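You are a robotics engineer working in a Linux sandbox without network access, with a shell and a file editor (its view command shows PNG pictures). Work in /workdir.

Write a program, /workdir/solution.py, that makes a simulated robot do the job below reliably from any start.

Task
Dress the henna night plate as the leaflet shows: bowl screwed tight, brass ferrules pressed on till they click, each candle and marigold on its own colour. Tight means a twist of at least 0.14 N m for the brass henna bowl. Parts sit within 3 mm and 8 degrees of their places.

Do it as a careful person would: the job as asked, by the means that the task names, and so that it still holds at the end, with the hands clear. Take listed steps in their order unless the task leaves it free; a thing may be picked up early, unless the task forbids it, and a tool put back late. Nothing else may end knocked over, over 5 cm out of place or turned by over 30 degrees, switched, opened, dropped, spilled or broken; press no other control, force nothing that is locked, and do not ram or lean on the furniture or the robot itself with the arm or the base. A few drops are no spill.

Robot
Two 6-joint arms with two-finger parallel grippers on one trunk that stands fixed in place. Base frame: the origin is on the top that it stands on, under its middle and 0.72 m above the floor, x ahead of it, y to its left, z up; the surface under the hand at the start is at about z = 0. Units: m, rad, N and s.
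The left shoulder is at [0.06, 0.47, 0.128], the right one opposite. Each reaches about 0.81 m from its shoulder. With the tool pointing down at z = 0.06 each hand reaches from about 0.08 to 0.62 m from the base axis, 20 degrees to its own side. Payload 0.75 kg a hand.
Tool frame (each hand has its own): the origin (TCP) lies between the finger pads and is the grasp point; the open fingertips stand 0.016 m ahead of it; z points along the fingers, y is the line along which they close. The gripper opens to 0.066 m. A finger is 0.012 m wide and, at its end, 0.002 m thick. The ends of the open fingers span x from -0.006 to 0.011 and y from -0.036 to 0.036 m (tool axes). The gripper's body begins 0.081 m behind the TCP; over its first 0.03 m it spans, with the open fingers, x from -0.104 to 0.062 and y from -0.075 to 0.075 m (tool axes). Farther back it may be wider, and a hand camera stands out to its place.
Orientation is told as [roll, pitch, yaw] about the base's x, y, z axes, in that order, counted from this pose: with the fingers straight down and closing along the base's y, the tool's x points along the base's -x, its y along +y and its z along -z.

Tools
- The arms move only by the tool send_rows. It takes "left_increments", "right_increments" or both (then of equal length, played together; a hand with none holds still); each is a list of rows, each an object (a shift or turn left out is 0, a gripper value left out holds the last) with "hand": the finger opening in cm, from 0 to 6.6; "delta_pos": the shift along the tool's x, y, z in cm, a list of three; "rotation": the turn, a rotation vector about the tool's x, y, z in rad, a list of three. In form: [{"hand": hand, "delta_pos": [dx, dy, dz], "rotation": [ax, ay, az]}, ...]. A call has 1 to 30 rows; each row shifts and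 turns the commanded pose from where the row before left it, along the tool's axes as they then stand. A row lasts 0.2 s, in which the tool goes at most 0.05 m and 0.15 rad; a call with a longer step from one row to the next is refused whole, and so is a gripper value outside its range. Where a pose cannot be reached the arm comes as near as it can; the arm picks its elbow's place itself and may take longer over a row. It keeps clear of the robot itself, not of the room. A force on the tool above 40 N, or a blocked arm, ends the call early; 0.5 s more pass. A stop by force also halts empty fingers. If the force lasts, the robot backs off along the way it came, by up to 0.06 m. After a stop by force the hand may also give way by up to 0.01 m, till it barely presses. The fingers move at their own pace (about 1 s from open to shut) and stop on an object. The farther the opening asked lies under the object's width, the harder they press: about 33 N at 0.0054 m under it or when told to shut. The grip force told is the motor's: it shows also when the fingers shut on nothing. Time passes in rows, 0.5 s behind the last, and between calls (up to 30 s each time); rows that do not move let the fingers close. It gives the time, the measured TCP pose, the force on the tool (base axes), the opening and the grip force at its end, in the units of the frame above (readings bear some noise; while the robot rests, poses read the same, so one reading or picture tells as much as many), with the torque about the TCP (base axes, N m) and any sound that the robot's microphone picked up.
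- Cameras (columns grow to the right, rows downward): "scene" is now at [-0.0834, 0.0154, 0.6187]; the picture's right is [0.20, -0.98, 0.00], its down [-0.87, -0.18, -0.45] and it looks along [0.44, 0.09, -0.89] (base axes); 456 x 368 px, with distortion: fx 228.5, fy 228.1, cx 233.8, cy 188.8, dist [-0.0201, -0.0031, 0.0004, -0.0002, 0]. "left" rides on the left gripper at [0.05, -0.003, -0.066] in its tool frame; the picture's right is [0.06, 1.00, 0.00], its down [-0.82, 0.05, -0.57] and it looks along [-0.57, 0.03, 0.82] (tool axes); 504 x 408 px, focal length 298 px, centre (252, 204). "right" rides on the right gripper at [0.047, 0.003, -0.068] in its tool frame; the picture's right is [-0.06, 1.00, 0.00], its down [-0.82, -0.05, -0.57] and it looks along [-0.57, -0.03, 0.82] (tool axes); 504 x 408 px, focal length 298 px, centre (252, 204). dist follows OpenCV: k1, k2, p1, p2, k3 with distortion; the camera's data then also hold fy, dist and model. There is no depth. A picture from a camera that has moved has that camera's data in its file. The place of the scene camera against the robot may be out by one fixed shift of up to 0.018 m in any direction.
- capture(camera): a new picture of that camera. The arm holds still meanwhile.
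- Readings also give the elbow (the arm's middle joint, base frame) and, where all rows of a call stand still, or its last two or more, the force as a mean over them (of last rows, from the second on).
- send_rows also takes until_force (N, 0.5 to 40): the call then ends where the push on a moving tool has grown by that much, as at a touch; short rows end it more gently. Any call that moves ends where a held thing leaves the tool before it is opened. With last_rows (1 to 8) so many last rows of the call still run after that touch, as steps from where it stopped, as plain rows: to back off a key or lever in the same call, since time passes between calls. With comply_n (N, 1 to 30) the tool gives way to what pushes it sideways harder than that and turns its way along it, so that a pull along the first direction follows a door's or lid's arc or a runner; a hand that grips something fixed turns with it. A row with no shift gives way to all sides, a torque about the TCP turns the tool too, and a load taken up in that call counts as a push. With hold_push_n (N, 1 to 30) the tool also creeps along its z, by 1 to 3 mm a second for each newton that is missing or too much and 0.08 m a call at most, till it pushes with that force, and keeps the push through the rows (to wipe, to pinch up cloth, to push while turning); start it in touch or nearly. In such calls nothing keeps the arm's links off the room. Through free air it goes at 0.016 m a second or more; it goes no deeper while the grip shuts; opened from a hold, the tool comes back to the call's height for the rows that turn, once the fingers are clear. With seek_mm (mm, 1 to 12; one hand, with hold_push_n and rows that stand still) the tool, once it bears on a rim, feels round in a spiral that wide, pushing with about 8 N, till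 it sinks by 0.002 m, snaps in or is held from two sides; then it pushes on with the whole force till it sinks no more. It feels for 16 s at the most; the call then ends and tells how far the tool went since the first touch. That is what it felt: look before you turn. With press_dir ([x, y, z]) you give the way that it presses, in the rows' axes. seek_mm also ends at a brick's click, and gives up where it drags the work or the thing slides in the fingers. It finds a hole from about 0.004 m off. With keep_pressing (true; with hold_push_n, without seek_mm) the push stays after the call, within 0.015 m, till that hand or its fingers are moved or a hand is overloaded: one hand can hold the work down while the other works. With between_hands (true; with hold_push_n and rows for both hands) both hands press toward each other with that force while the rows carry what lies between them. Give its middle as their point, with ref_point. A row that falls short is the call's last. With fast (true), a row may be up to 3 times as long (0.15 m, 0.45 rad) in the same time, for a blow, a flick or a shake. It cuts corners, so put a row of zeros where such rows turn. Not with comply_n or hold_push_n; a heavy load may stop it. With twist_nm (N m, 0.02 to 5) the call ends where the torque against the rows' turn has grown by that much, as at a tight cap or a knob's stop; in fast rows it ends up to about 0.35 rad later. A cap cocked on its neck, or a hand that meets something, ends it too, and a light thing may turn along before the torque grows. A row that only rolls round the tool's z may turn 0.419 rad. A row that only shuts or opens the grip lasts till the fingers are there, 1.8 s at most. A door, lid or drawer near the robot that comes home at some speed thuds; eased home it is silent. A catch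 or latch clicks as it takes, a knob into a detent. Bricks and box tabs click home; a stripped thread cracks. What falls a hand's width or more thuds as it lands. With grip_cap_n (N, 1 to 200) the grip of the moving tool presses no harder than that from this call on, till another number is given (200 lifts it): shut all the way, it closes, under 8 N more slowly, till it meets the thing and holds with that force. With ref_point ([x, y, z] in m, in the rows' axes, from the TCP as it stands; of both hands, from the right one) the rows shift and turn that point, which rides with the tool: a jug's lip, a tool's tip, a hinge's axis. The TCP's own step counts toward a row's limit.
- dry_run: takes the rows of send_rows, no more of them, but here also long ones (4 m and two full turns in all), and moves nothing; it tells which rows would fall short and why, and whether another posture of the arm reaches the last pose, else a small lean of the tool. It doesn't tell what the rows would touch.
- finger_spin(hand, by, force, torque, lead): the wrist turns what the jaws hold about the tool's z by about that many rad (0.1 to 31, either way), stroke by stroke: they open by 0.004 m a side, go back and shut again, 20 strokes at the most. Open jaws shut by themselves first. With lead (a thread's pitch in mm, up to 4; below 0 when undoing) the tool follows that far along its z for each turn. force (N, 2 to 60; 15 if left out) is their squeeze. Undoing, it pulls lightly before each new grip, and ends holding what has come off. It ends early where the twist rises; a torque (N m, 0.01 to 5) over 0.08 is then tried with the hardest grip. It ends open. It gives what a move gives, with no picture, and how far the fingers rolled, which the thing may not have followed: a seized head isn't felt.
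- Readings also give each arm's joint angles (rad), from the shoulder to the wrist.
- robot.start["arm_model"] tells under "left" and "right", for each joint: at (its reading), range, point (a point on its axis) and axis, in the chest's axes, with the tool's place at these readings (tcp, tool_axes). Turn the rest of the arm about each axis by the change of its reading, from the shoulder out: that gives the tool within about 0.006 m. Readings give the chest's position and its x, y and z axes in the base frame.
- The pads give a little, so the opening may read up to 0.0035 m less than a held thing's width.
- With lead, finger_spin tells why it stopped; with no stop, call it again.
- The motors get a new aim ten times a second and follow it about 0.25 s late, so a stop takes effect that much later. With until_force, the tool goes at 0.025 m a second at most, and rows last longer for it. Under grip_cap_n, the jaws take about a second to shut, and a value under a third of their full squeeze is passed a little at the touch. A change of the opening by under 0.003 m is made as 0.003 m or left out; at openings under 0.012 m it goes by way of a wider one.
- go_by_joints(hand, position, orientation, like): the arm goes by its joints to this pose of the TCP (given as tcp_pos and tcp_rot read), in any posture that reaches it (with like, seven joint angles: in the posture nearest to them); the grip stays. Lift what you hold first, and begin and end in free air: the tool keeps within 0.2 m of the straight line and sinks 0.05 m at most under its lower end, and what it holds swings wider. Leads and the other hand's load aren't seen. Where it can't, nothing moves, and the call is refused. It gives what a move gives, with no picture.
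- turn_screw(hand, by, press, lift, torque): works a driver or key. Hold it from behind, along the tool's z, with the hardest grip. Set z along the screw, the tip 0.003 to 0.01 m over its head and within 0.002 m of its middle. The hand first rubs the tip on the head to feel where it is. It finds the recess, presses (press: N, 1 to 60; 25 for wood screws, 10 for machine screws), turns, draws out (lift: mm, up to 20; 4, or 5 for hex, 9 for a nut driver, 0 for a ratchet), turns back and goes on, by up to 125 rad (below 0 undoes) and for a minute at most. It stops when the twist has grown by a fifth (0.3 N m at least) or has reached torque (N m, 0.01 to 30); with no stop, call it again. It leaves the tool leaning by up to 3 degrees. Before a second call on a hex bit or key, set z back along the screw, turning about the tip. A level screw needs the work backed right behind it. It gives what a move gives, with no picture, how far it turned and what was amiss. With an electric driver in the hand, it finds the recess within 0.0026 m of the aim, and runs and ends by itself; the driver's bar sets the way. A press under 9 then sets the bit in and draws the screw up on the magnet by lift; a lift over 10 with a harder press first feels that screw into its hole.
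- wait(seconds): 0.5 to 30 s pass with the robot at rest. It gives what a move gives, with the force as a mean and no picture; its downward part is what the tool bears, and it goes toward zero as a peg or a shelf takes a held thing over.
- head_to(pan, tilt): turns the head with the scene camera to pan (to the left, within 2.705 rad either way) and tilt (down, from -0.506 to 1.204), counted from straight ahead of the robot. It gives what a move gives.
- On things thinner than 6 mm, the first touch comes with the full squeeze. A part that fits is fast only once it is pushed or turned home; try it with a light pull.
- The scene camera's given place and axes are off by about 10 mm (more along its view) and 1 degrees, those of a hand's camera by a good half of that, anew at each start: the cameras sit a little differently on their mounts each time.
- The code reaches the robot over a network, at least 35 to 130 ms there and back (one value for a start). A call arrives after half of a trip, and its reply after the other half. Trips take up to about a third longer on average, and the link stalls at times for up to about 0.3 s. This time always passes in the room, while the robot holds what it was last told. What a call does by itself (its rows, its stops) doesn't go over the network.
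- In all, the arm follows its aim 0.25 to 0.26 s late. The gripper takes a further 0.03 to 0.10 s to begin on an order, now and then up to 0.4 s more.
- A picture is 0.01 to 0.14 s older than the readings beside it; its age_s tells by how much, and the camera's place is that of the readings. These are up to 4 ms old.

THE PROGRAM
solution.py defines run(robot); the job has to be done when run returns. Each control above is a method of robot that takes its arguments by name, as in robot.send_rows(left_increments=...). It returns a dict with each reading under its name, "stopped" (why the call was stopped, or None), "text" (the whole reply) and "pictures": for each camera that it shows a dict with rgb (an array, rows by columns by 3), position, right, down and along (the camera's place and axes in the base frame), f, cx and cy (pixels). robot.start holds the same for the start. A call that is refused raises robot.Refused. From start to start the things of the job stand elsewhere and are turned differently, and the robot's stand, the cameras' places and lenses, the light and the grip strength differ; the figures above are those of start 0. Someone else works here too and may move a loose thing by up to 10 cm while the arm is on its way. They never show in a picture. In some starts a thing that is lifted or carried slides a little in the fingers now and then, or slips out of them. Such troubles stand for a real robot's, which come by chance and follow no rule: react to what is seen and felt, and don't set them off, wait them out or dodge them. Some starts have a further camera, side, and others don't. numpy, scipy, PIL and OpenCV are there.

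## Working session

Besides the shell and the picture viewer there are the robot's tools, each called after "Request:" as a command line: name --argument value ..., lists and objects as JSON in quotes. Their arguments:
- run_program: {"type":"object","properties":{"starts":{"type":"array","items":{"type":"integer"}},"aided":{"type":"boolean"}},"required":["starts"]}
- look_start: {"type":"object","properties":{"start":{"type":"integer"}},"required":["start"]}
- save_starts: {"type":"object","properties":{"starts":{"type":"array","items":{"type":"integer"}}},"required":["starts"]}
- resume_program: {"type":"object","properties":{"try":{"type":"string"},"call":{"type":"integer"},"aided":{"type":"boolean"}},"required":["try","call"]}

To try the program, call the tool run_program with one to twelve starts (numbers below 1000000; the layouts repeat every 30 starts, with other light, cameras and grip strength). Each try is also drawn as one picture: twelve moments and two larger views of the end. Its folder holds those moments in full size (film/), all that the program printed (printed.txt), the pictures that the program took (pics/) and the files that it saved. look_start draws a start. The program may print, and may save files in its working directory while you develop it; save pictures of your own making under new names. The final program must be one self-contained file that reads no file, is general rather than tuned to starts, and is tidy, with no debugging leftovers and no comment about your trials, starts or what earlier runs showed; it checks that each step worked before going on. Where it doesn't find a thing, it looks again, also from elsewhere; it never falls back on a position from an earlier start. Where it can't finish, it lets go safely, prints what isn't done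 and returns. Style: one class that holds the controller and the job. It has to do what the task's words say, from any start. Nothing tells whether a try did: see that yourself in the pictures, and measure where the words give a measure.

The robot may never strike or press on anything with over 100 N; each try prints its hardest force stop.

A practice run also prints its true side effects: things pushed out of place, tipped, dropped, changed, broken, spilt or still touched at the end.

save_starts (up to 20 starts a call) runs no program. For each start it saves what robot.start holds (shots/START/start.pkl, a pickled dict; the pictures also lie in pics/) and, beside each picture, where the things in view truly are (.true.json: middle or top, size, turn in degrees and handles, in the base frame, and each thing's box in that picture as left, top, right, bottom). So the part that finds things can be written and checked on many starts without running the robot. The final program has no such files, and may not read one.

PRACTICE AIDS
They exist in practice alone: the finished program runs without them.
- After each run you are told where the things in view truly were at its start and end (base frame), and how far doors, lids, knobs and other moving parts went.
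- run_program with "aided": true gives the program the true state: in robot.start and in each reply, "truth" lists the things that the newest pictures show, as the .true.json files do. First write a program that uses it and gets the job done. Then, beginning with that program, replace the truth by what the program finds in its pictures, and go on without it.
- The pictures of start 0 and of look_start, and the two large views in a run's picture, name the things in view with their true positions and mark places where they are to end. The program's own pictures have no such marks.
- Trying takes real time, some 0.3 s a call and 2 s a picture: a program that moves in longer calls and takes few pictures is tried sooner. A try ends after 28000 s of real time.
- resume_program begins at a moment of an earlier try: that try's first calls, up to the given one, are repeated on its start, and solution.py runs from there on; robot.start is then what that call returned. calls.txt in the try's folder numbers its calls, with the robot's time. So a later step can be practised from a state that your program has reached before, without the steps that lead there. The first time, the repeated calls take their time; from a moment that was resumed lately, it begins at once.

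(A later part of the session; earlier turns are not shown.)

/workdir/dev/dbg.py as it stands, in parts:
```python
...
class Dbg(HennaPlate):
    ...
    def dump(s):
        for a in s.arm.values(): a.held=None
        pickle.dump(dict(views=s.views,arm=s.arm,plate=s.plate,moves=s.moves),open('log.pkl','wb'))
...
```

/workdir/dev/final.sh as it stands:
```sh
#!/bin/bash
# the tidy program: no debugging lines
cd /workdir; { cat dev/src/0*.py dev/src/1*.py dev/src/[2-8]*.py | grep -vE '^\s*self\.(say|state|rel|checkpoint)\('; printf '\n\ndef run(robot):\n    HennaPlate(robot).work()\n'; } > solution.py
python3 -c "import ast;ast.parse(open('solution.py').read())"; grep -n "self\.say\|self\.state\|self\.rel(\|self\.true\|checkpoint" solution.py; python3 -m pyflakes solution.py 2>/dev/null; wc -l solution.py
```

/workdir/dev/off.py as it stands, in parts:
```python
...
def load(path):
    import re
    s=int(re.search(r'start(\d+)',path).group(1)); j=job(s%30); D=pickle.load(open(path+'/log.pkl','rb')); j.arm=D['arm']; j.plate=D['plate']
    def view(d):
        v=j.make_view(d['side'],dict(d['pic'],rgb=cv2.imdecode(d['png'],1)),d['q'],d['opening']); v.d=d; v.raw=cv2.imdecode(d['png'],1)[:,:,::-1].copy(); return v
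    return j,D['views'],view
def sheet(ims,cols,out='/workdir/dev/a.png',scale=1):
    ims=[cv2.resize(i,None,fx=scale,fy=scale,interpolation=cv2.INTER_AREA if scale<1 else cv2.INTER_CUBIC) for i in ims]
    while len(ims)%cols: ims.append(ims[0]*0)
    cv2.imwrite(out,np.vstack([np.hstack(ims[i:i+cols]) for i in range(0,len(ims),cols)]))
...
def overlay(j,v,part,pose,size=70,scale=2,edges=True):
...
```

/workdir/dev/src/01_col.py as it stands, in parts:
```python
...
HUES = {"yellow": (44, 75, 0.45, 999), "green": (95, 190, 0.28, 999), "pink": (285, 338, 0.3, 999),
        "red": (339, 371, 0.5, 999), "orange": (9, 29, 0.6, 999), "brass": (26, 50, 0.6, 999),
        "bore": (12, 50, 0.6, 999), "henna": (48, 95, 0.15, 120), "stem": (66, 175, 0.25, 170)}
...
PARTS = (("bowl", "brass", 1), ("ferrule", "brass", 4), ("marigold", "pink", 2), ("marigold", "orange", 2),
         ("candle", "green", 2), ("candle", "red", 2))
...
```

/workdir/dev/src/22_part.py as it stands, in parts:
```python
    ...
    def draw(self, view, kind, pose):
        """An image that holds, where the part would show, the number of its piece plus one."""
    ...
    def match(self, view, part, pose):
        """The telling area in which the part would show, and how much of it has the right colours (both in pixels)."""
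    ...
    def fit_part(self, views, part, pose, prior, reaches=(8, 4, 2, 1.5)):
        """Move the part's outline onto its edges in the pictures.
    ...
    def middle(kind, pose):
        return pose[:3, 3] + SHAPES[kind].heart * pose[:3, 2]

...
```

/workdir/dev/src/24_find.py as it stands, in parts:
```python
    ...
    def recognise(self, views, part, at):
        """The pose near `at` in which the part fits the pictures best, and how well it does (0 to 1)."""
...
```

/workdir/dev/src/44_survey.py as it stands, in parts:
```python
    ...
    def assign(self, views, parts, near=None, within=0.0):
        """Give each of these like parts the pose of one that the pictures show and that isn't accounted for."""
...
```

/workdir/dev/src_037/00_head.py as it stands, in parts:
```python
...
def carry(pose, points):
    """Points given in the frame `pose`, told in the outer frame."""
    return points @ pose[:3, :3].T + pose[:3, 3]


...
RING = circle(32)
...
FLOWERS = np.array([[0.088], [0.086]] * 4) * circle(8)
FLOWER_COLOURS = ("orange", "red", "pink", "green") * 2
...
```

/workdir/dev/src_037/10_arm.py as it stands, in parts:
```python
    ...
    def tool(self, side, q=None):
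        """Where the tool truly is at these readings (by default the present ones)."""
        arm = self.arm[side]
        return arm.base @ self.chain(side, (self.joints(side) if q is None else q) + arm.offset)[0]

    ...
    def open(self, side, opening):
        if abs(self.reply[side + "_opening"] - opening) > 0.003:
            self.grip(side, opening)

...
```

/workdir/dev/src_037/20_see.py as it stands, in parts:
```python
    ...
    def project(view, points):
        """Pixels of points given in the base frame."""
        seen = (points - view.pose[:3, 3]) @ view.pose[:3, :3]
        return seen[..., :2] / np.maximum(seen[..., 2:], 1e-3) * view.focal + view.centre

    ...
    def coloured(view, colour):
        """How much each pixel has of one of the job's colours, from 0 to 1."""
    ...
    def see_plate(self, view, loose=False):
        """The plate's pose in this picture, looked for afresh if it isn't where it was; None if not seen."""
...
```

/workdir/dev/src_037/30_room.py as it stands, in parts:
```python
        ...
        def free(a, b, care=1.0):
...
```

Request:
resume_program --try "039_start63" --call 214 --aided true

```text
start 63: the program ran to its end; ended at 1834 s after 1020 calls; force stops 0; side effects: none; picture: runs/040_start63/film.png
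truly, at the start (base frame, m): henna night plate middle [0.245, 0.022, 0.011], turned 173.0 degrees; candle middle [0.385, -0.195, 0.039], turned 180.0 degrees; plastic marigold middle [0.247, 0.361, 0.018], turned -114.0 degrees; candle middle [0.445, -0.195, 0.039], turned 180.0 degrees; plastic marigold middle [0.361, 0.18, 0.018], turned -103.0 degrees; candle middle [0.385, -0.255, 0.039], turned 180.0 degrees; plastic marigold middle [0.174, 0.292, 0.018], turned 131.0 degrees; candle middle [0.445, -0.255, 0.039], turned 180.0 degrees; plastic marigold middle [0.129, 0.213, 0.018], turned -90.0 degrees; brass henna bowl middle [0.379, 0.374, 0.025], turned -44.0 degrees; candle ferrule middle [0.475, -0.356, 0.013], turned 28.0 degrees; candle ferrule middle [0.275, -0.29, 0.013], turned 105.0 degrees; candle ferrule middle [0.436, -0.105, 0.013], turned 56.0 degrees; candle ferrule middle [0.39, -0.362, 0.013], turned 92.0 degrees; leaflet middle [0.609, 0.054, 0.133], turned -94.0 degrees; lac bangle middle [0.32, -0.445, 0.006], turned -90.0 degrees
truly, at the end (base frame, m): henna night plate middle [0.241, 0.027, 0.011], turned 172.0 degrees; candle middle [0.172, -0.024, 0.058], turned -153.0 degrees; plastic marigold middle [0.154, 0.04, 0.024], turned -29.0 degrees; candle middle [0.293, -0.042, 0.058], turned -153.0 degrees; plastic marigold middle [0.229, -0.059, 0.024], turned 40.0 degrees; candle middle [0.31, 0.079, 0.058], turned -113.0 degrees; plastic marigold middle [0.328, 0.015, 0.024], turned -52.0 degrees; candle middle [0.189, 0.096, 0.058], turned -138.0 degrees; plastic marigold middle [0.254, 0.114, 0.024], turned -157.0 degrees; brass henna bowl middle [0.241, 0.027, 0.029], turned -98.0 degrees; candle ferrule middle [0.293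, -0.041, 0.021], turned 72.0 degrees; candle ferrule middle [0.19, 0.096, 0.021], turned -29.0 degrees; candle ferrule middle [0.31, 0.079, 0.021], turned -166.0 degrees; candle ferrule middle [0.172, -0.024, 0.021], turned 34.0 degrees; lac bangle middle [0.32, -0.445, 0.006], turned -90.0 degrees; lac bangle middle [0.225, -0.445, 0.006], turned -90.0 degrees
Trying again: the brass ferrule is nowhere to be seen
The plate is dressed.
```

```bash
cd /workdir && ls runs | tail -3 && grep -E "SETDOWN|TROUBLE|inspect ferrule|fitted ferrule" runs/040_start63/dbg.txt | cut -c1-260; grep -n '"bore"' dev/src/*.py | cut -c1-150
```

```text
038_start63
039_start63
040_start63
#223 t352 inspect ferrule brass [ 0.4769 -0.3575  0.0129] -> [ 0.477  -0.3572  0.0132] [ 0.8853  0.465  -0.0006] q 0.63 ([0.475, -0.356, 0.013], 28.0, 91)
#240 t385 SETDOWN [ 0.1   -0.116  0.   ] []
#247 t393 inspect ferrule brass [ 0.0993 -0.1156  0.0172] -> [ 0.099  -0.1155  0.0171] [-0.0005 -0.0006  1.    ] q 0.00 ([0.096, -0.114, 0.017], -10.0, 0)
#523 t815 TROUBLE the brass ferrule is nowhere to be seen
#530 t829 inspect ferrule brass [ 0.2769 -0.2908  0.0132] -> [ 0.2774 -0.2909  0.0135] [-0.2532  0.9674 -0.0026] q 0.60 ([0.275, -0.29, 0.013], 105.0, 91)
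#546 t860 SETDOWN [0.1  0.14 0.  ] [[[0.1, -0.12, 0.02], [0.11, -0.12, 0.0], [0.25, 0.01, 0.0], [0.1, -0.11, 0.0], [0.1, -0.12, 0.0], [0.27, 0.03, 0.0], [0.1, -0.11, 0.0], [0.24, 0.04, 0.0], [0.27, 0.04, 0.0], [0.1, -0.11, 0.0], [0.1, -0.11, 0.0], [0.27, 0.04,
#555 t877 inspect ferrule brass [0.1007 0.1409 0.0169] -> [0.1008 0.1421 0.0174] [0.001  0.0022 1.    ] q 0.28 ([0.097, 0.143, 0.017], -40.0, 0)
#592 t928 CHECKPOINT fitted ferrule
#601 t944 inspect ferrule brass [ 0.4379 -0.1058  0.0134] -> [ 0.4386 -0.1066  0.0137] [-0.5668 -0.8238  0.0117] q 0.64 ([0.436, -0.105, 0.013], 56.0, 91)
#624 t990 inspect ferrule brass [ 0.2446 -0.1796  0.0138] -> [ 0.2425 -0.1813  0.0135] [-0.7072  0.707  -0.0064] q 0.60 ([0.24, -0.18, 0.014], -138.0, 91)
#645 t1030 SETDOWN [0.1  0.14 0.  ] [[[0.1, -0.12, 0.02], [0.11, -0.12, 0.0], [0.25, 0.01, 0.0], [0.1, -0.11, 0.0], [0.1, -0.12, 0.0], [0.27, 0.03, 0.0], [0.1, -0.11, 0.0], [0.24, 0.04, 0.0], [0.27, 0.04, 0.0], [0.1, -0.11, 0.0], [0.1, -0.11, 0.0], [0.27, 0.04
#652 t1039 inspect ferrule brass [0.0995 0.1407 0.0177] -> [0.0995 0.1414 0.0181] [0.0007 0.0024 1.    ] q 0.28 ([0.096, 0.142, 0.017], -74.0, 0)
#693 t1091 CHECKPOINT fitted ferrule
#702 t1109 inspect ferrule brass [ 0.3919 -0.3637  0.0128] -> [ 0.3922 -0.3635  0.0134] [-0.0225  0.9997 -0.0041] q 0.59 ([0.39, -0.362, 0.013], 92.0, 91)
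#727 t1156 inspect ferrule brass [ 0.2445 -0.1793  0.0136] -> [ 0.246  -0.1771  0.0136] [-0.7085  0.7057 -0.0044] q 0.61 ([0.244, -0.176, 0.014], 50.0, 91)
#748 t1195 SETDOWN [0.1  0.14 0.  ] [[[0.1, -0.12, 0.02], [0.11, -0.12, 0.0], [0.25, 0.01, 0.0], [0.1, -0.11, 0.0], [0.1, -0.12, 0.0], [0.27, 0.03, 0.0], [0.1, -0.11, 0.0], [0.24, 0.04, 0.0], [0.27, 0.04, 0.0], [0.1, -0.11, 0.0], [0.1, -0.11, 0.0], [0.27, 0.04
#755 t1204 inspect ferrule brass [0.1003 0.1411 0.0178] -> [0.1001 0.1414 0.0179] [0.0014 0.0017 1.    ] q 0.30 ([0.097, 0.142, 0.017], -48.0, 0)
#797 t1253 CHECKPOINT fitted ferrule
#856 t1339 inspect ferrule brass [ 0.099  -0.1152  0.0166] -> [ 0.0987 -0.1152  0.0174] [ 0.0011 -0.001   1.    ] q 0.70 ([0.096, -0.114, 0.017], -10.0, 0)
#912 t1411 CHECKPOINT fitted ferrule
dev/src/01_col.py:6:        "bore": (12, 50, 0.6, 999), "henna": (48, 95, 0.15, 120), "stem": (66, 175, 0.25, 170)}
dev/src/01_col.py:8:         "bore": ("orange",), "stem": ("green",), "henna": ()}
dev/src/01_col.py:24:                     {0: "bore", 5: "bore"}, 17, 17, (0, 90, 180)),
dev/src/22_part.py:116:            inside = sum(self.coloured(view, colour) for colour in set(self.colours_of(part)) - {"henna", "bore"})
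dev/src/24_find.py:71:        form, colours = SHAPES[part.kind], set(self.colours_of(part)) - {"bore"}
```

```bash
cd /workdir && python3 - <<'E'
import pickle,numpy as np
np.set_printoptions(precision=3,linewidth=200,suppress=True)
C=pickle.load(open('dev/insp.pkl','rb'))
for c in C:
    if c['kind']=='marigold' and '/03' in c['path'] and c['q']<0.42: print(c['path'][14:],c['n'],c['colour'],c['at'],c['mid'],c['axis'][2],c['q'],c['true'])
E
```

```text
030_start10 482 pink [0.11  0.232 0.026] [0.111 0.235 0.016] -0.3343 0.02 ([0.105, 0.255, 0.012], -129.0, 56)
030_start10 486 pink [0.108 0.257 0.016] [0.107 0.256 0.017] 0.6381 0.3 ([0.105, 0.255, 0.012], -129.0, 56)
030_start10 555 pink [0.107 0.256 0.017] [0.108 0.256 0.017] 0.6415 0.35 ([0.105, 0.255, 0.012], -129.0, 56)
030_start10 580 pink [0.1   0.123 0.022] [0.095 0.123 0.014] -0.342 0.17 ([0.092, 0.116, 0.016], -144.0, 84)
030_start11 613 pink [0.315 0.49  0.009] [0.315 0.49  0.01 ] -1.0 0.29 ([0.31, 0.493, 0.018], 15.0, 180)
030_start11 634 pink [0.117 0.107 0.015] [0.117 0.106 0.02 ] -0.0454 0.03 None
030_start11 666 pink [0.117 0.106 0.016] [0.115 0.107 0.018] 0.1655 0.01 ([0.085, 0.126, 0.012], 75.0, 56)
030_start14 586 pink [ 0.101 -0.182  0.018] [ 0.102 -0.18   0.016] -0.306 0.01 ([0.125, -0.153, 0.012], 144.0, 56)
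030_start16 579 pink [0.185 0.377 0.025] [0.185 0.377 0.026] 1.0 0.4 ([0.178, 0.38, 0.018], -134.0, 0)
032_start17 532 pink [0.181 0.423 0.026] [0.181 0.424 0.025] 1.0 0.39 ([0.187, 0.424, 0.018], 77.0, 0)
032_start17 625 orange [0.147 0.311 0.009] [0.146 0.312 0.016] -0.3162 0.0 ([0.181, 0.389, 0.018], 40.0, 180)
032_start17 630 orange [0.171 0.376 0.016] [0.17  0.384 0.007] -0.7967 0.2 ([0.181, 0.389, 0.018], 40.0, 180)
032_start17 657 orange [ 0.1   -0.149  0.017] [ 0.1   -0.147  0.018] 0.0099 0.02 ([0.115, -0.118, 0.012], 56.0, 55)
032_start19 534 pink [0.398 0.523 0.026] [0.398 0.524 0.026] 1.0 0.36 ([0.401, 0.526, 0.018], -154.0, 0)
032_start22 536 pink [ 0.101 -0.117  0.016] [ 0.101 -0.117  0.016] 0.1101 0.28 ([0.091, -0.114, 0.015], -114.0, 84)
032_start23 524 pink [0.448 0.476 0.025] [0.448 0.476 0.026] 1.0 0.24 ([0.442, 0.479, 0.018], -49.0, 0)
035_start41 623 pink [0.315 0.49  0.009] [0.315 0.49  0.01 ] -1.0 0.41 None
035_start41 648 pink [0.102 0.124 0.016] [0.102 0.118 0.019] -0.1091 0.09 None
035_start41 678 pink [0.099 0.108 0.017] [0.098 0.106 0.015] -0.6232 0.0 None
035_start41 684 pink [0.068 0.065 0.016] [0.068 0.065 0.016] 0.0699 0.41 None
035_start43 639 pink [0.213 0.44  0.027] [0.213 0.44  0.025] 1.0 0.4 None
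035_start47 769 orange [ 0.099 -0.133  0.017] [ 0.105 -0.129  0.021] 0.1965 0.2 None
035_start49 601 pink [0.264 0.485 0.029] [0.264 0.485 0.026] 1.0 0.29 None
036_start51 691 orange [0.114 0.234 0.016] [0.111 0.231 0.015] -0.0317 0.05 None
036_start51 724 orange [ 0.1   -0.212  0.017] [ 0.1   -0.215  0.017] -0.3441 0.02 None
036_start55 600 pink [0.503 0.319 0.025] [0.504 0.319 0.026] 1.0 0.32 None
036_start55 612 pink [0.504 0.319 0.026] [0.505 0.32  0.014] -0.6579 0.0 None
```

```bash
cd /workdir && cat > dev/t44.py <<'E'
exec(open('/workdir/dev/off.py').read())
for a in sys.argv[1:]: exec(open(a).read())
cases=pickle.load(open('/workdir/dev/insp.pkl','rb'))
want=[('032_start23',524),('035_start49',601),('036_start55',600),('030_start11',613),('032_start19',534),('032_start17',532),('030_start10',486),('032_start22',536),('035_start43',639),('030_start16',579)]
ims=[]
for c in [c for w in want for c in cases if (c['path'][14:],c['n'])==w or (c['path'].split('/')[-1],c['n'])==w]:
    j,V,view=load(c['path']); j.say=lambda *a:None
    K=pickle.load(open(sorted(glob.glob(c['path']+'/ck*.pkl'))[0],'rb')); j.leaflet=K['leaflet']; j.blocks=K['blocks']
    D=[d for d in V if d['n']<=c['n']][-2:]; j.plate=D[-1]['plate']; vs=[view(d) for d in D]
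    part=SimpleNamespace(kind='marigold',colour=c['colour'])
    pose,q=j.recognise(vs,part,c['at'])
    _,e=j.fit_part(vs,part,pose,lambda p:np.zeros(1),(1.5,))
    A=np.sum([j.match(v,part,pose) for v in vs],0)
    hs=[]
    for v in vs:
        m=cv2.erode((j.draw(v,'marigold',pose)>4).astype(np.uint8),np.ones((5,5)))>0
        hs.append((np.percentile((v.hue[m]+60)%360-60,[10,50,90]).round(),np.percentile(v.saturation[m],[10,50]).round(2)))
        ims.append(overlay(j,v,part,pose,48,2))
        cc=j.project(v,j.middle('marigold',pose)); M=np.array([[2,0,-2*(cc[0]-48)],[0,2,-2*(cc[1]-48)]],float)
        ims.append(cv2.cvtColor(cv2.warpAffine((255*j.coloured(v,c['colour'])).astype(np.uint8),M,(192,192)),cv2.COLOR_GRAY2BGR))
    print(c['path'][14:],c['n'],'q %.2f edge %.2f col %.2f'%(q,e,A[1]/A[0]),pose[2,2].round(2),hs)
sheet(ims,8)
E
python3 dev/t44.py
```

```text
032_start23 524 q 0.23 edge 0.47 col 0.49 1.0 [(array([-24., -21., -17.]), array([0.71, 0.76])), (array([-35., -27., -19.]), array([0.66, 0.72]))]
035_start49 601 q 0.29 edge 0.52 col 0.56 1.0 [(array([-23., -19., -15.]), array([0.7 , 0.75])), (array([-38., -32., -25.]), array([0.65, 0.71]))]
036_start55 600 q 0.31 edge 0.53 col 0.57 1.0 [(array([-27., -23., -20.]), array([0.7 , 0.75])), (array([-33., -25., -18.]), array([0.67, 0.74]))]
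030_start11 613 q 0.29 edge 0.58 col 0.50 -1.0 [(array([-23., -19., -12.]), array([0.63, 0.76])), (array([-32., -21., -14.]), array([0.64, 0.75]))]
032_start19 534 q 0.35 edge 0.57 col 0.62 1.0 [(array([-26., -21., -17.]), array([0.69, 0.73])), (array([-39., -32., -24.]), array([0.63, 0.7 ]))]
032_start17 532 q 0.40 edge 0.65 col 0.60 1.0 [(array([-28., -21., -16.]), array([0.69, 0.74])), (array([-40., -32., -19.]), array([0.62, 0.7 ]))]
030_start10 486 q 0.40 edge 0.58 col 0.67 0.55 [(array([-34., -26., -17.]), array([0.67, 0.74])), (array([-35., -28., -18.]), array([0.67, 0.74]))]
032_start22 536 q 0.28 edge 0.64 col 0.44 0.11 [(array([-27., -22., -17.]), array([0.71, 0.75])), (array([-26., -21., -16.]), array([0.7 , 0.74]))]
035_start43 639 q 0.40 edge 0.63 col 0.63 1.0 [(array([-41., -32., -17.]), array([0.63, 0.71])), (array([-31., -23., -16.]), array([0.67, 0.74]))]
030_start16 579 q 0.40 edge 0.62 col 0.65 1.0 [(array([-28., -22., -17.]), array([0.68, 0.74])), (array([-43., -35., -23.]), array([0.61, 0.68]))]
```

View /workdir/dev/a.png

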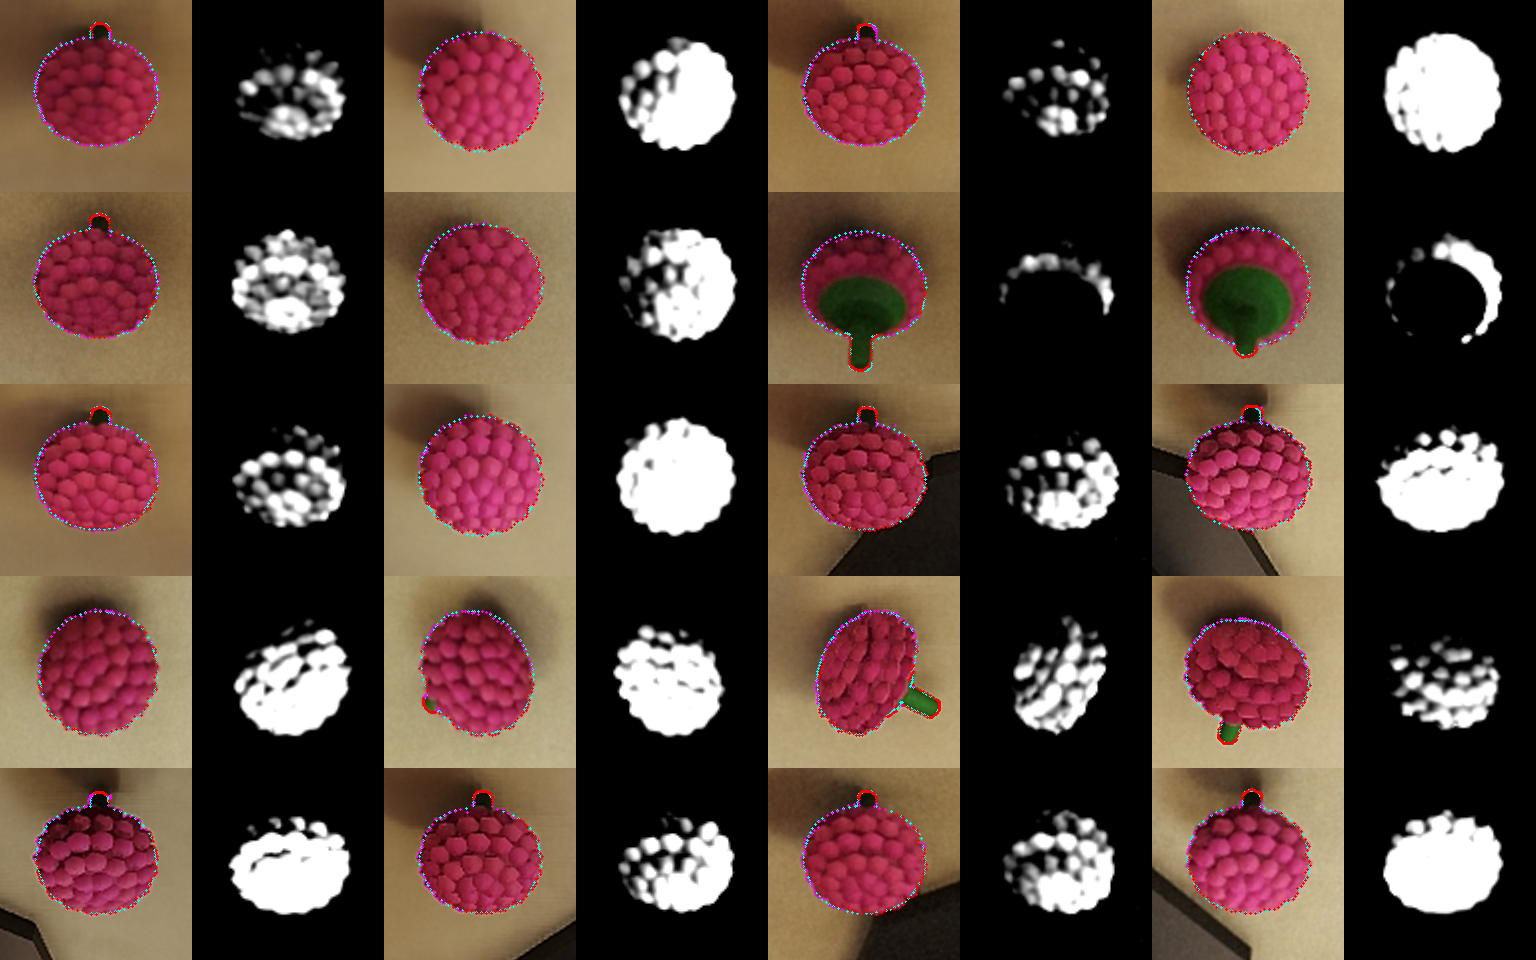

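```bash
cd /workdir && cat > dev/t45.py <<'E'
exec(open('/workdir/dev/off.py').read())
import multiprocessing as mp
cv2.setNumThreads(1)
cases=pickle.load(open('/workdir/dev/insp.pkl','rb'))
def one(path):
    j,V,view=load(path); j.say=lambda *a:None; out=[]
    K=pickle.load(open(sorted(glob.glob(path+'/ck*.pkl'))[0],'rb')); j.leaflet=K['leaflet']; j.blocks=K['blocks']
    for d in V[20::3]:
        v=view(d); j.plate=d['plate']; h=(v.hue+90)%360+270
        if j.plate is None: continue
        for k,c,p in d['parts']:
            if c in('pink','red') and (j.middle(k,p)-v.pose[:3,3])@v.pose[:3,2]>0.05 and np.linalg.norm(j.middle(k,p)-v.pose[:3,3])<0.4:
                im=j.draw(v,k,p); m=(cv2.erode((im>(4 if k=='marigold' else 0)).astype(np.uint8),np.ones((5,5)))>0)&v.free
                ok=m&(v.saturation>0.45)&(h>290)&(h<372)
                if m.sum()>100 and ok.sum()>0.85*m.sum(): out.append((k,c,*np.percentile(h[ok],[10,50,90]),np.median(v.saturation[ok])))
        for at,c in zip(FLOWERS,FLOWER_COLOURS):
            if c in('pink','red'):
                P=carry(j.plate,at+np.r_[0.014*RING,0.017*RING])
                if ((P-v.pose[:3,3])@v.pose[:3,2]).min()<0.05: continue
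                px=j.project(v,P).round().astype(int); px=px[(px>=0).all(1)&(px[:,0]<504)&(px[:,1]<408)]
                hh,ss,ff=h[px[:,1],px[:,0]],v.saturation[px[:,1],px[:,0]],v.free[px[:,1],px[:,0]]
                ok=ff&(ss>0.3)&(hh>280)&(hh<375)
                if ok.sum()>0.7*len(P): out.append(('paint',c,*np.percentile(hh[ok],[10,50,90]),np.median(ss[ok])))
    return out
with mp.Pool(2) as p: R=sum(p.map(one,sorted(x[:-8] for x in glob.glob('/workdir/runs/03[0-6]_*/log.pkl')),1),[])
np.set_printoptions(precision=1)
for key in (('marigold','pink'),('candle','red'),('paint','pink'),('paint','red')):
    X=np.array([r[2:] for r in R if r[:2]==key]); print(key,len(X))
    for i,n in enumerate(('p10','median','p90')): print('   ',n,np.percentile(X[:,i],[0.2,1,5,50,95,99,99.8]))
E
time python3 dev/t45.py; grep -n '"red"\|"pink"' dev/src/*.py | cut -c1-170
```

```text
('marigold', 'pink') 830
    p10 [306.1 309.4 311.2 317.2 331.8 360.4 361.2]
    median [315.  316.1 317.7 325.2 343.6 361.7 362.6]
    p90 [322.8 324.2 325.5 337.1 359.5 364.3 366.8]
('candle', 'red') 855
    p10 [352.  353.4 354.9 357.  361.4 363.9 364.6]
    median [355.6 356.3 357.5 359.7 363.8 366.4 367.1]
    p90 [357.6 359.  361.  364.6 368.6 370.1 370.4]
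('paint', 'pink') 922
    p10 [288.7 298.  308.9 316.2 330.6 336.2 360.8]
    median [305.4 308.2 311.7 323.8 340.4 361.5 362.4]
    p90 [312.2 313.9 317.1 337.4 363.3 367.1 370.2]
('paint', 'red') 357
    p10 [311.5 317.3 339.5 355.2 358.6 361.4 362.9]
    median [319.2 325.7 350.  357.9 365.5 367.4 368.6]
    p90 [333.7 339.6 357.6 367.8 372.5 373.4 373.6]
dev/src/00_head.py:123:FLOWER_COLOURS = ("orange", "red", "pink", "green") * 2
dev/src/01_col.py:4:HUES = {"yellow": (44, 75, 0.45, 999), "green": (95, 190, 0.28, 999), "pink": (285, 338, 0.3, 999),
dev/src/01_col.py:5:        "red": (339, 371, 0.5, 999), "orange": (9, 29, 0.6, 999), "brass": (26, 50, 0.6, 999),
dev/src/01_col.py:7:ALIKE = {"pink": ("pink",), "red": ("red",), "orange": ("orange",), "brass": ("orange",), "green": ("green",),
dev/src/01_col.py:36:PARTS = (("bowl", "brass", 1), ("ferrule", "brass", 4), ("marigold", "pink", 2), ("marigold", "orange", 2),
dev/src/01_col.py:37:         ("candle", "green", 2), ("candle", "red", 2))
dev/src/24_find.py:14:                if painted in ("pink", "orange") and "orange" in ALIKE[colour]:
real	0m18.130s
user	0m33.926s
sys	0m1.395s
```

```bash
cd /workdir && cat > dev/t46.py <<'E'
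# pink range: close looks (true and false), whole surveys, plate sightings
exec(open('/workdir/dev/off.py').read())
HUES['pink']=(285,int(sys.argv[1]),0.3,999)
import multiprocessing as mp
cv2.setNumThreads(1)
cases=pickle.load(open('/workdir/dev/insp.pkl','rb'))
def one(path):
    j,V,view=load(path); j.say=lambda *a:None; out=[]
    cks=sorted(glob.glob(path+'/ck*.pkl'),key=lambda p:int(p.split('ck')[-1][:-4])); n0=int(cks[0].split('ck')[-1][:-4])
    K=pickle.load(open(cks[0],'rb')); j.leaflet=K['leaflet']; j.blocks=K['blocks']
    part=SimpleNamespace(kind='marigold',colour='pink')
    for c in cases:
        if c['path']==path and c['colour'] in('pink','red'):
            D=[d for d in V if d['n']<=c['n']][-2:]; j.plate=D[-1]['plate']
            pose,q=j.recognise([view(d) for d in D],part,c['at']); out.append((c['colour'],path[14:],c['n'],q,c['q'],np.linalg.norm(j.middle('marigold',pose)-c['mid']),np.degrees(np.arccos(np.clip(pose[:3,2]@c['axis'],-1,1)))))
    D=[d for d in V if d['n']<=n0 and (j.tool(d['side'],d['q'])@j.arm[d['side']].mount)[2,3]>0.2][-16:]
    if len(D)>8:
        j.plate=K['plate']; j.parts=[SimpleNamespace(kind=k,colour=c,pose=None,traces=[]) for k,c,n in PARTS for _ in range(n)]; vs=[view(d) for d in D]
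        for k,c,_ in PARTS: j.assign(vs,[p for p in j.parts if (p.kind,p.colour)==(k,c)])
        for p in j.parts:
            ref=[j.middle(r.kind,r.pose) for r in K['parts'] if (r.kind,r.colour)==(p.kind,p.colour) and r.pose is not None]
            out.append(('survey',path[14:],p.kind+p.colour,1 if p.pose is None else min(np.linalg.norm(j.middle(p.kind,p.pose)-r) for r in ref)))
    for d in V[::9]:
        if d['plate'] is not None and d['n']>n0:
            j.plate=d['plate']; pl=j.see_plate(view(d)); out.append(('plate',path[14:],d['n'],None if pl is None else pl[:3,3]))
    return out
with mp.Pool(2) as p: R=sum(p.map(one,sorted(x[:-8] for x in glob.glob('/workdir/runs/03[2-6]_*/log.pkl')),1),[])
pickle.dump(R,open('/workdir/dev/R46_%s.pkl'%sys.argv[1],'wb'))
np.set_printoptions(precision=2)
P=[r for r in R if r[0]=='pink']
print('pink there',np.sort([r[3] for r in P if r[4]>0.22])[:14],'absent',np.sort([r[3] for r in P if r[4]<=0.22]))
print('changed',[(r[1],r[2],round(r[3],2),r[4],round(1000*r[5]),round(r[6])) for r in P if r[4]>0.22 and (r[5]>0.003 or r[6]>12)])
print('red as pink',np.sort([r[3] for r in R if r[0]=='red'])[::-1][:8])
S=[r for r in R if r[0]=='survey']; print('survey',len(S),[r[1:] for r in S if r[3]>0.012])
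print('plate',sum(r[3] is not None for r in R if r[0]=='plate'),sum(r[0]=='plate' for r in R))
E
time timeout 570 python3 dev/t46.py 346
```

```text
pink there [0.57 0.58 0.58 0.59 0.6  0.61 0.61 0.61 0.62 0.63 0.63 0.64 0.64 0.64] absent [0.   0.   0.12]
changed []
red as pink [0.01 0.01 0.01 0.   0.   0.   0.   0.  ]
survey 468 []
plate 352 628
real	8m27.033s
user	16m9.459s
sys	0m10.955s
```

```bash
cd /workdir && time timeout 570 python3 dev/t46.py 338
```

```text
pink there [0.23 0.28 0.29 0.31 0.35 0.4  0.4  0.41 0.41 0.42 0.43 0.44 0.45 0.46] absent [0.   0.   0.11]
changed []
red as pink [0. 0. 0. 0. 0. 0. 0. 0.]
survey 468 []
plate 351 628
real	8m34.924s
user	16m21.204s
sys	0m10.902s
```

```bash
cd /workdir && sed -i 's/"pink": (285, 338, 0.3, 999)/"pink": (285, 346, 0.3, 999)/' dev/src/01_col.py && python3 dev/t30.py && python3 - <<'E'
import pickle
R=pickle.load(open('dev/R30.pkl','rb'))
for kind in ('marigold','candle'):
    for there in (True,False):
        X=[r for r in R if r[2]==kind and r[4]==there]
        print(kind,there,len(X),sum(1 for r in X if r[5] and r[6]*r[10]>0.3), max([r[6]*r[10] for r in X if r[5]],default=0))
E
dev/final.sh; awk 'length>120' solution.py | wc -l; diff dev/final_037.py solution.py; cp solution.py dev/final_041.py; cp -r dev/src dev/src_041
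```

```text
marigold True 267 241 0.8580909501970149
marigold False 45 0 0.2758725220447946
candle True 140 126 0.7475179222898279
candle False 136 0 0.12918612043741096
1956 solution.py
0
139c139
< HUES = {"yellow": (44, 75, 0.45, 999), "green": (95, 190, 0.28, 999), "pink": (285, 338, 0.3, 999),
---
> HUES = {"yellow": (44, 75, 0.45, 999), "green": (95, 190, 0.28, 999), "pink": (285, 346, 0.3, 999),
141c141
<         "henna": (48, 95, 0.15, 120), "stem": (66, 175, 0.25, 170)}
---
>         "bore": (12, 50, 0.6, 999), "henna": (48, 95, 0.15, 120), "stem": (66, 175, 0.25, 170)}
143c143
<          "stem": ("green",), "henna": ()}
---
>          "bore": ("orange",), "stem": ("green",), "henna": ()}
159c159
<                      {}, 17, 17, (0, 90, 180)),
---
>                      {0: "bore", 5: "bore"}, 17, 17, (0, 90, 180)),
771c771
<             inside = sum(self.coloured(view, colour) for colour in set(self.colours_of(part)) - {"henna"})
---
>             inside = sum(self.coloured(view, colour) for colour in set(self.colours_of(part)) - {"henna", "bore"})
835c835
<                 if painted in ("pink", "orange") and colour in ("brass", "orange"):
---
>                 if painted in ("pink", "orange") and "orange" in ALIKE[colour]:
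837c837
<             for a, b in zip(RING, np.roll(RING, 1, 0)) if colour in ("brass", "orange") else ():
---
>             for a, b in zip(RING, np.roll(RING, 1, 0)) if "orange" in ALIKE[colour] else ():
892c892
<         form, colours = SHAPES[part.kind], set(self.colours_of(part))
---
>         form, colours = SHAPES[part.kind], set(self.colours_of(part)) - {"bore"}
1234a1235
>             part.traces += spots[:len(parts) + 1] if pose is None else []
1239c1240
<                                       span=OPEN, mouth=0.0, clicked=False, misses=0)
---
>                                       span=OPEN, mouth=0.0, clicked=False, misses=0, traces=[])
1262,1263c1263,1267
<     def close_views(self, side, part):
<         """Slanting pictures of a part from near by and from two sides; those of a ferrule look into its ends."""
---
>     def close_views(self, side, part, variety):
>         """Slanting pictures of a part from near by and from two sides; those of a ferrule look into its ends.
> 
>         The more `variety`, the more the viewpoints are left to chance.
>         """
1271a1276
>         worth += variety * self.random.uniform(size=len(worth))
1281c1286
<     def inspect(self, part):
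---
>     def inspect(self, part, variety):
1284c1289
<         views = self.close_views(self.nearer(at), part)
---
>         views = self.close_views(self.nearer(at), part, variety)
1286a1292
>             part.traces.append(at)
1308c1314,1315
<             if part.pose is not None and self.inspect(part):
---
>             if part.pose is not None and self.inspect(part, 0.3 * max(attempt - 1, 0)):
>                 part.traces = []
1397c1404,1407
<         """Open places on the table for putting a part down, the handiest for both arms first."""
---
>         """Open places on the table for putting a part down, the handiest for both arms first.
> 
>         Places where a missing part was expected, or where its colour showed, aren't open.
>         """
1404a1415,1416
>         for at in (at for part in self.parts for at in part.traces):
>             score[np.linalg.norm(points - at * [1, 1, 0], axis=1) < 0.06] = -np.inf
```

```bash
cd /workdir && python3 - <<'E'
import pickle
for f in ('dev/R30_old.pkl','dev/R30.pkl'):
    R=pickle.load(open(f,'rb'))
    print(f,sorted([(round(r[6]*r[10],2),r[3]) for r in R if r[2]=='marigold' and not r[4] and r[5]])[::-1][:6])
E
```

```text
dev/R30_old.pkl [(np.float64(0.28), 'orange'), (np.float64(0.16), 'orange'), (np.float64(0.13), 'orange'), (np.float64(0.12), 'orange'), (np.float64(0.12), 'orange'), (np.float64(0.11), 'orange')]
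dev/R30.pkl [(np.float64(0.28), 'orange'), (np.float64(0.16), 'orange'), (np.float64(0.13), 'orange'), (np.float64(0.12), 'orange'), (np.float64(0.12), 'orange'), (np.float64(0.11), 'orange')]
```

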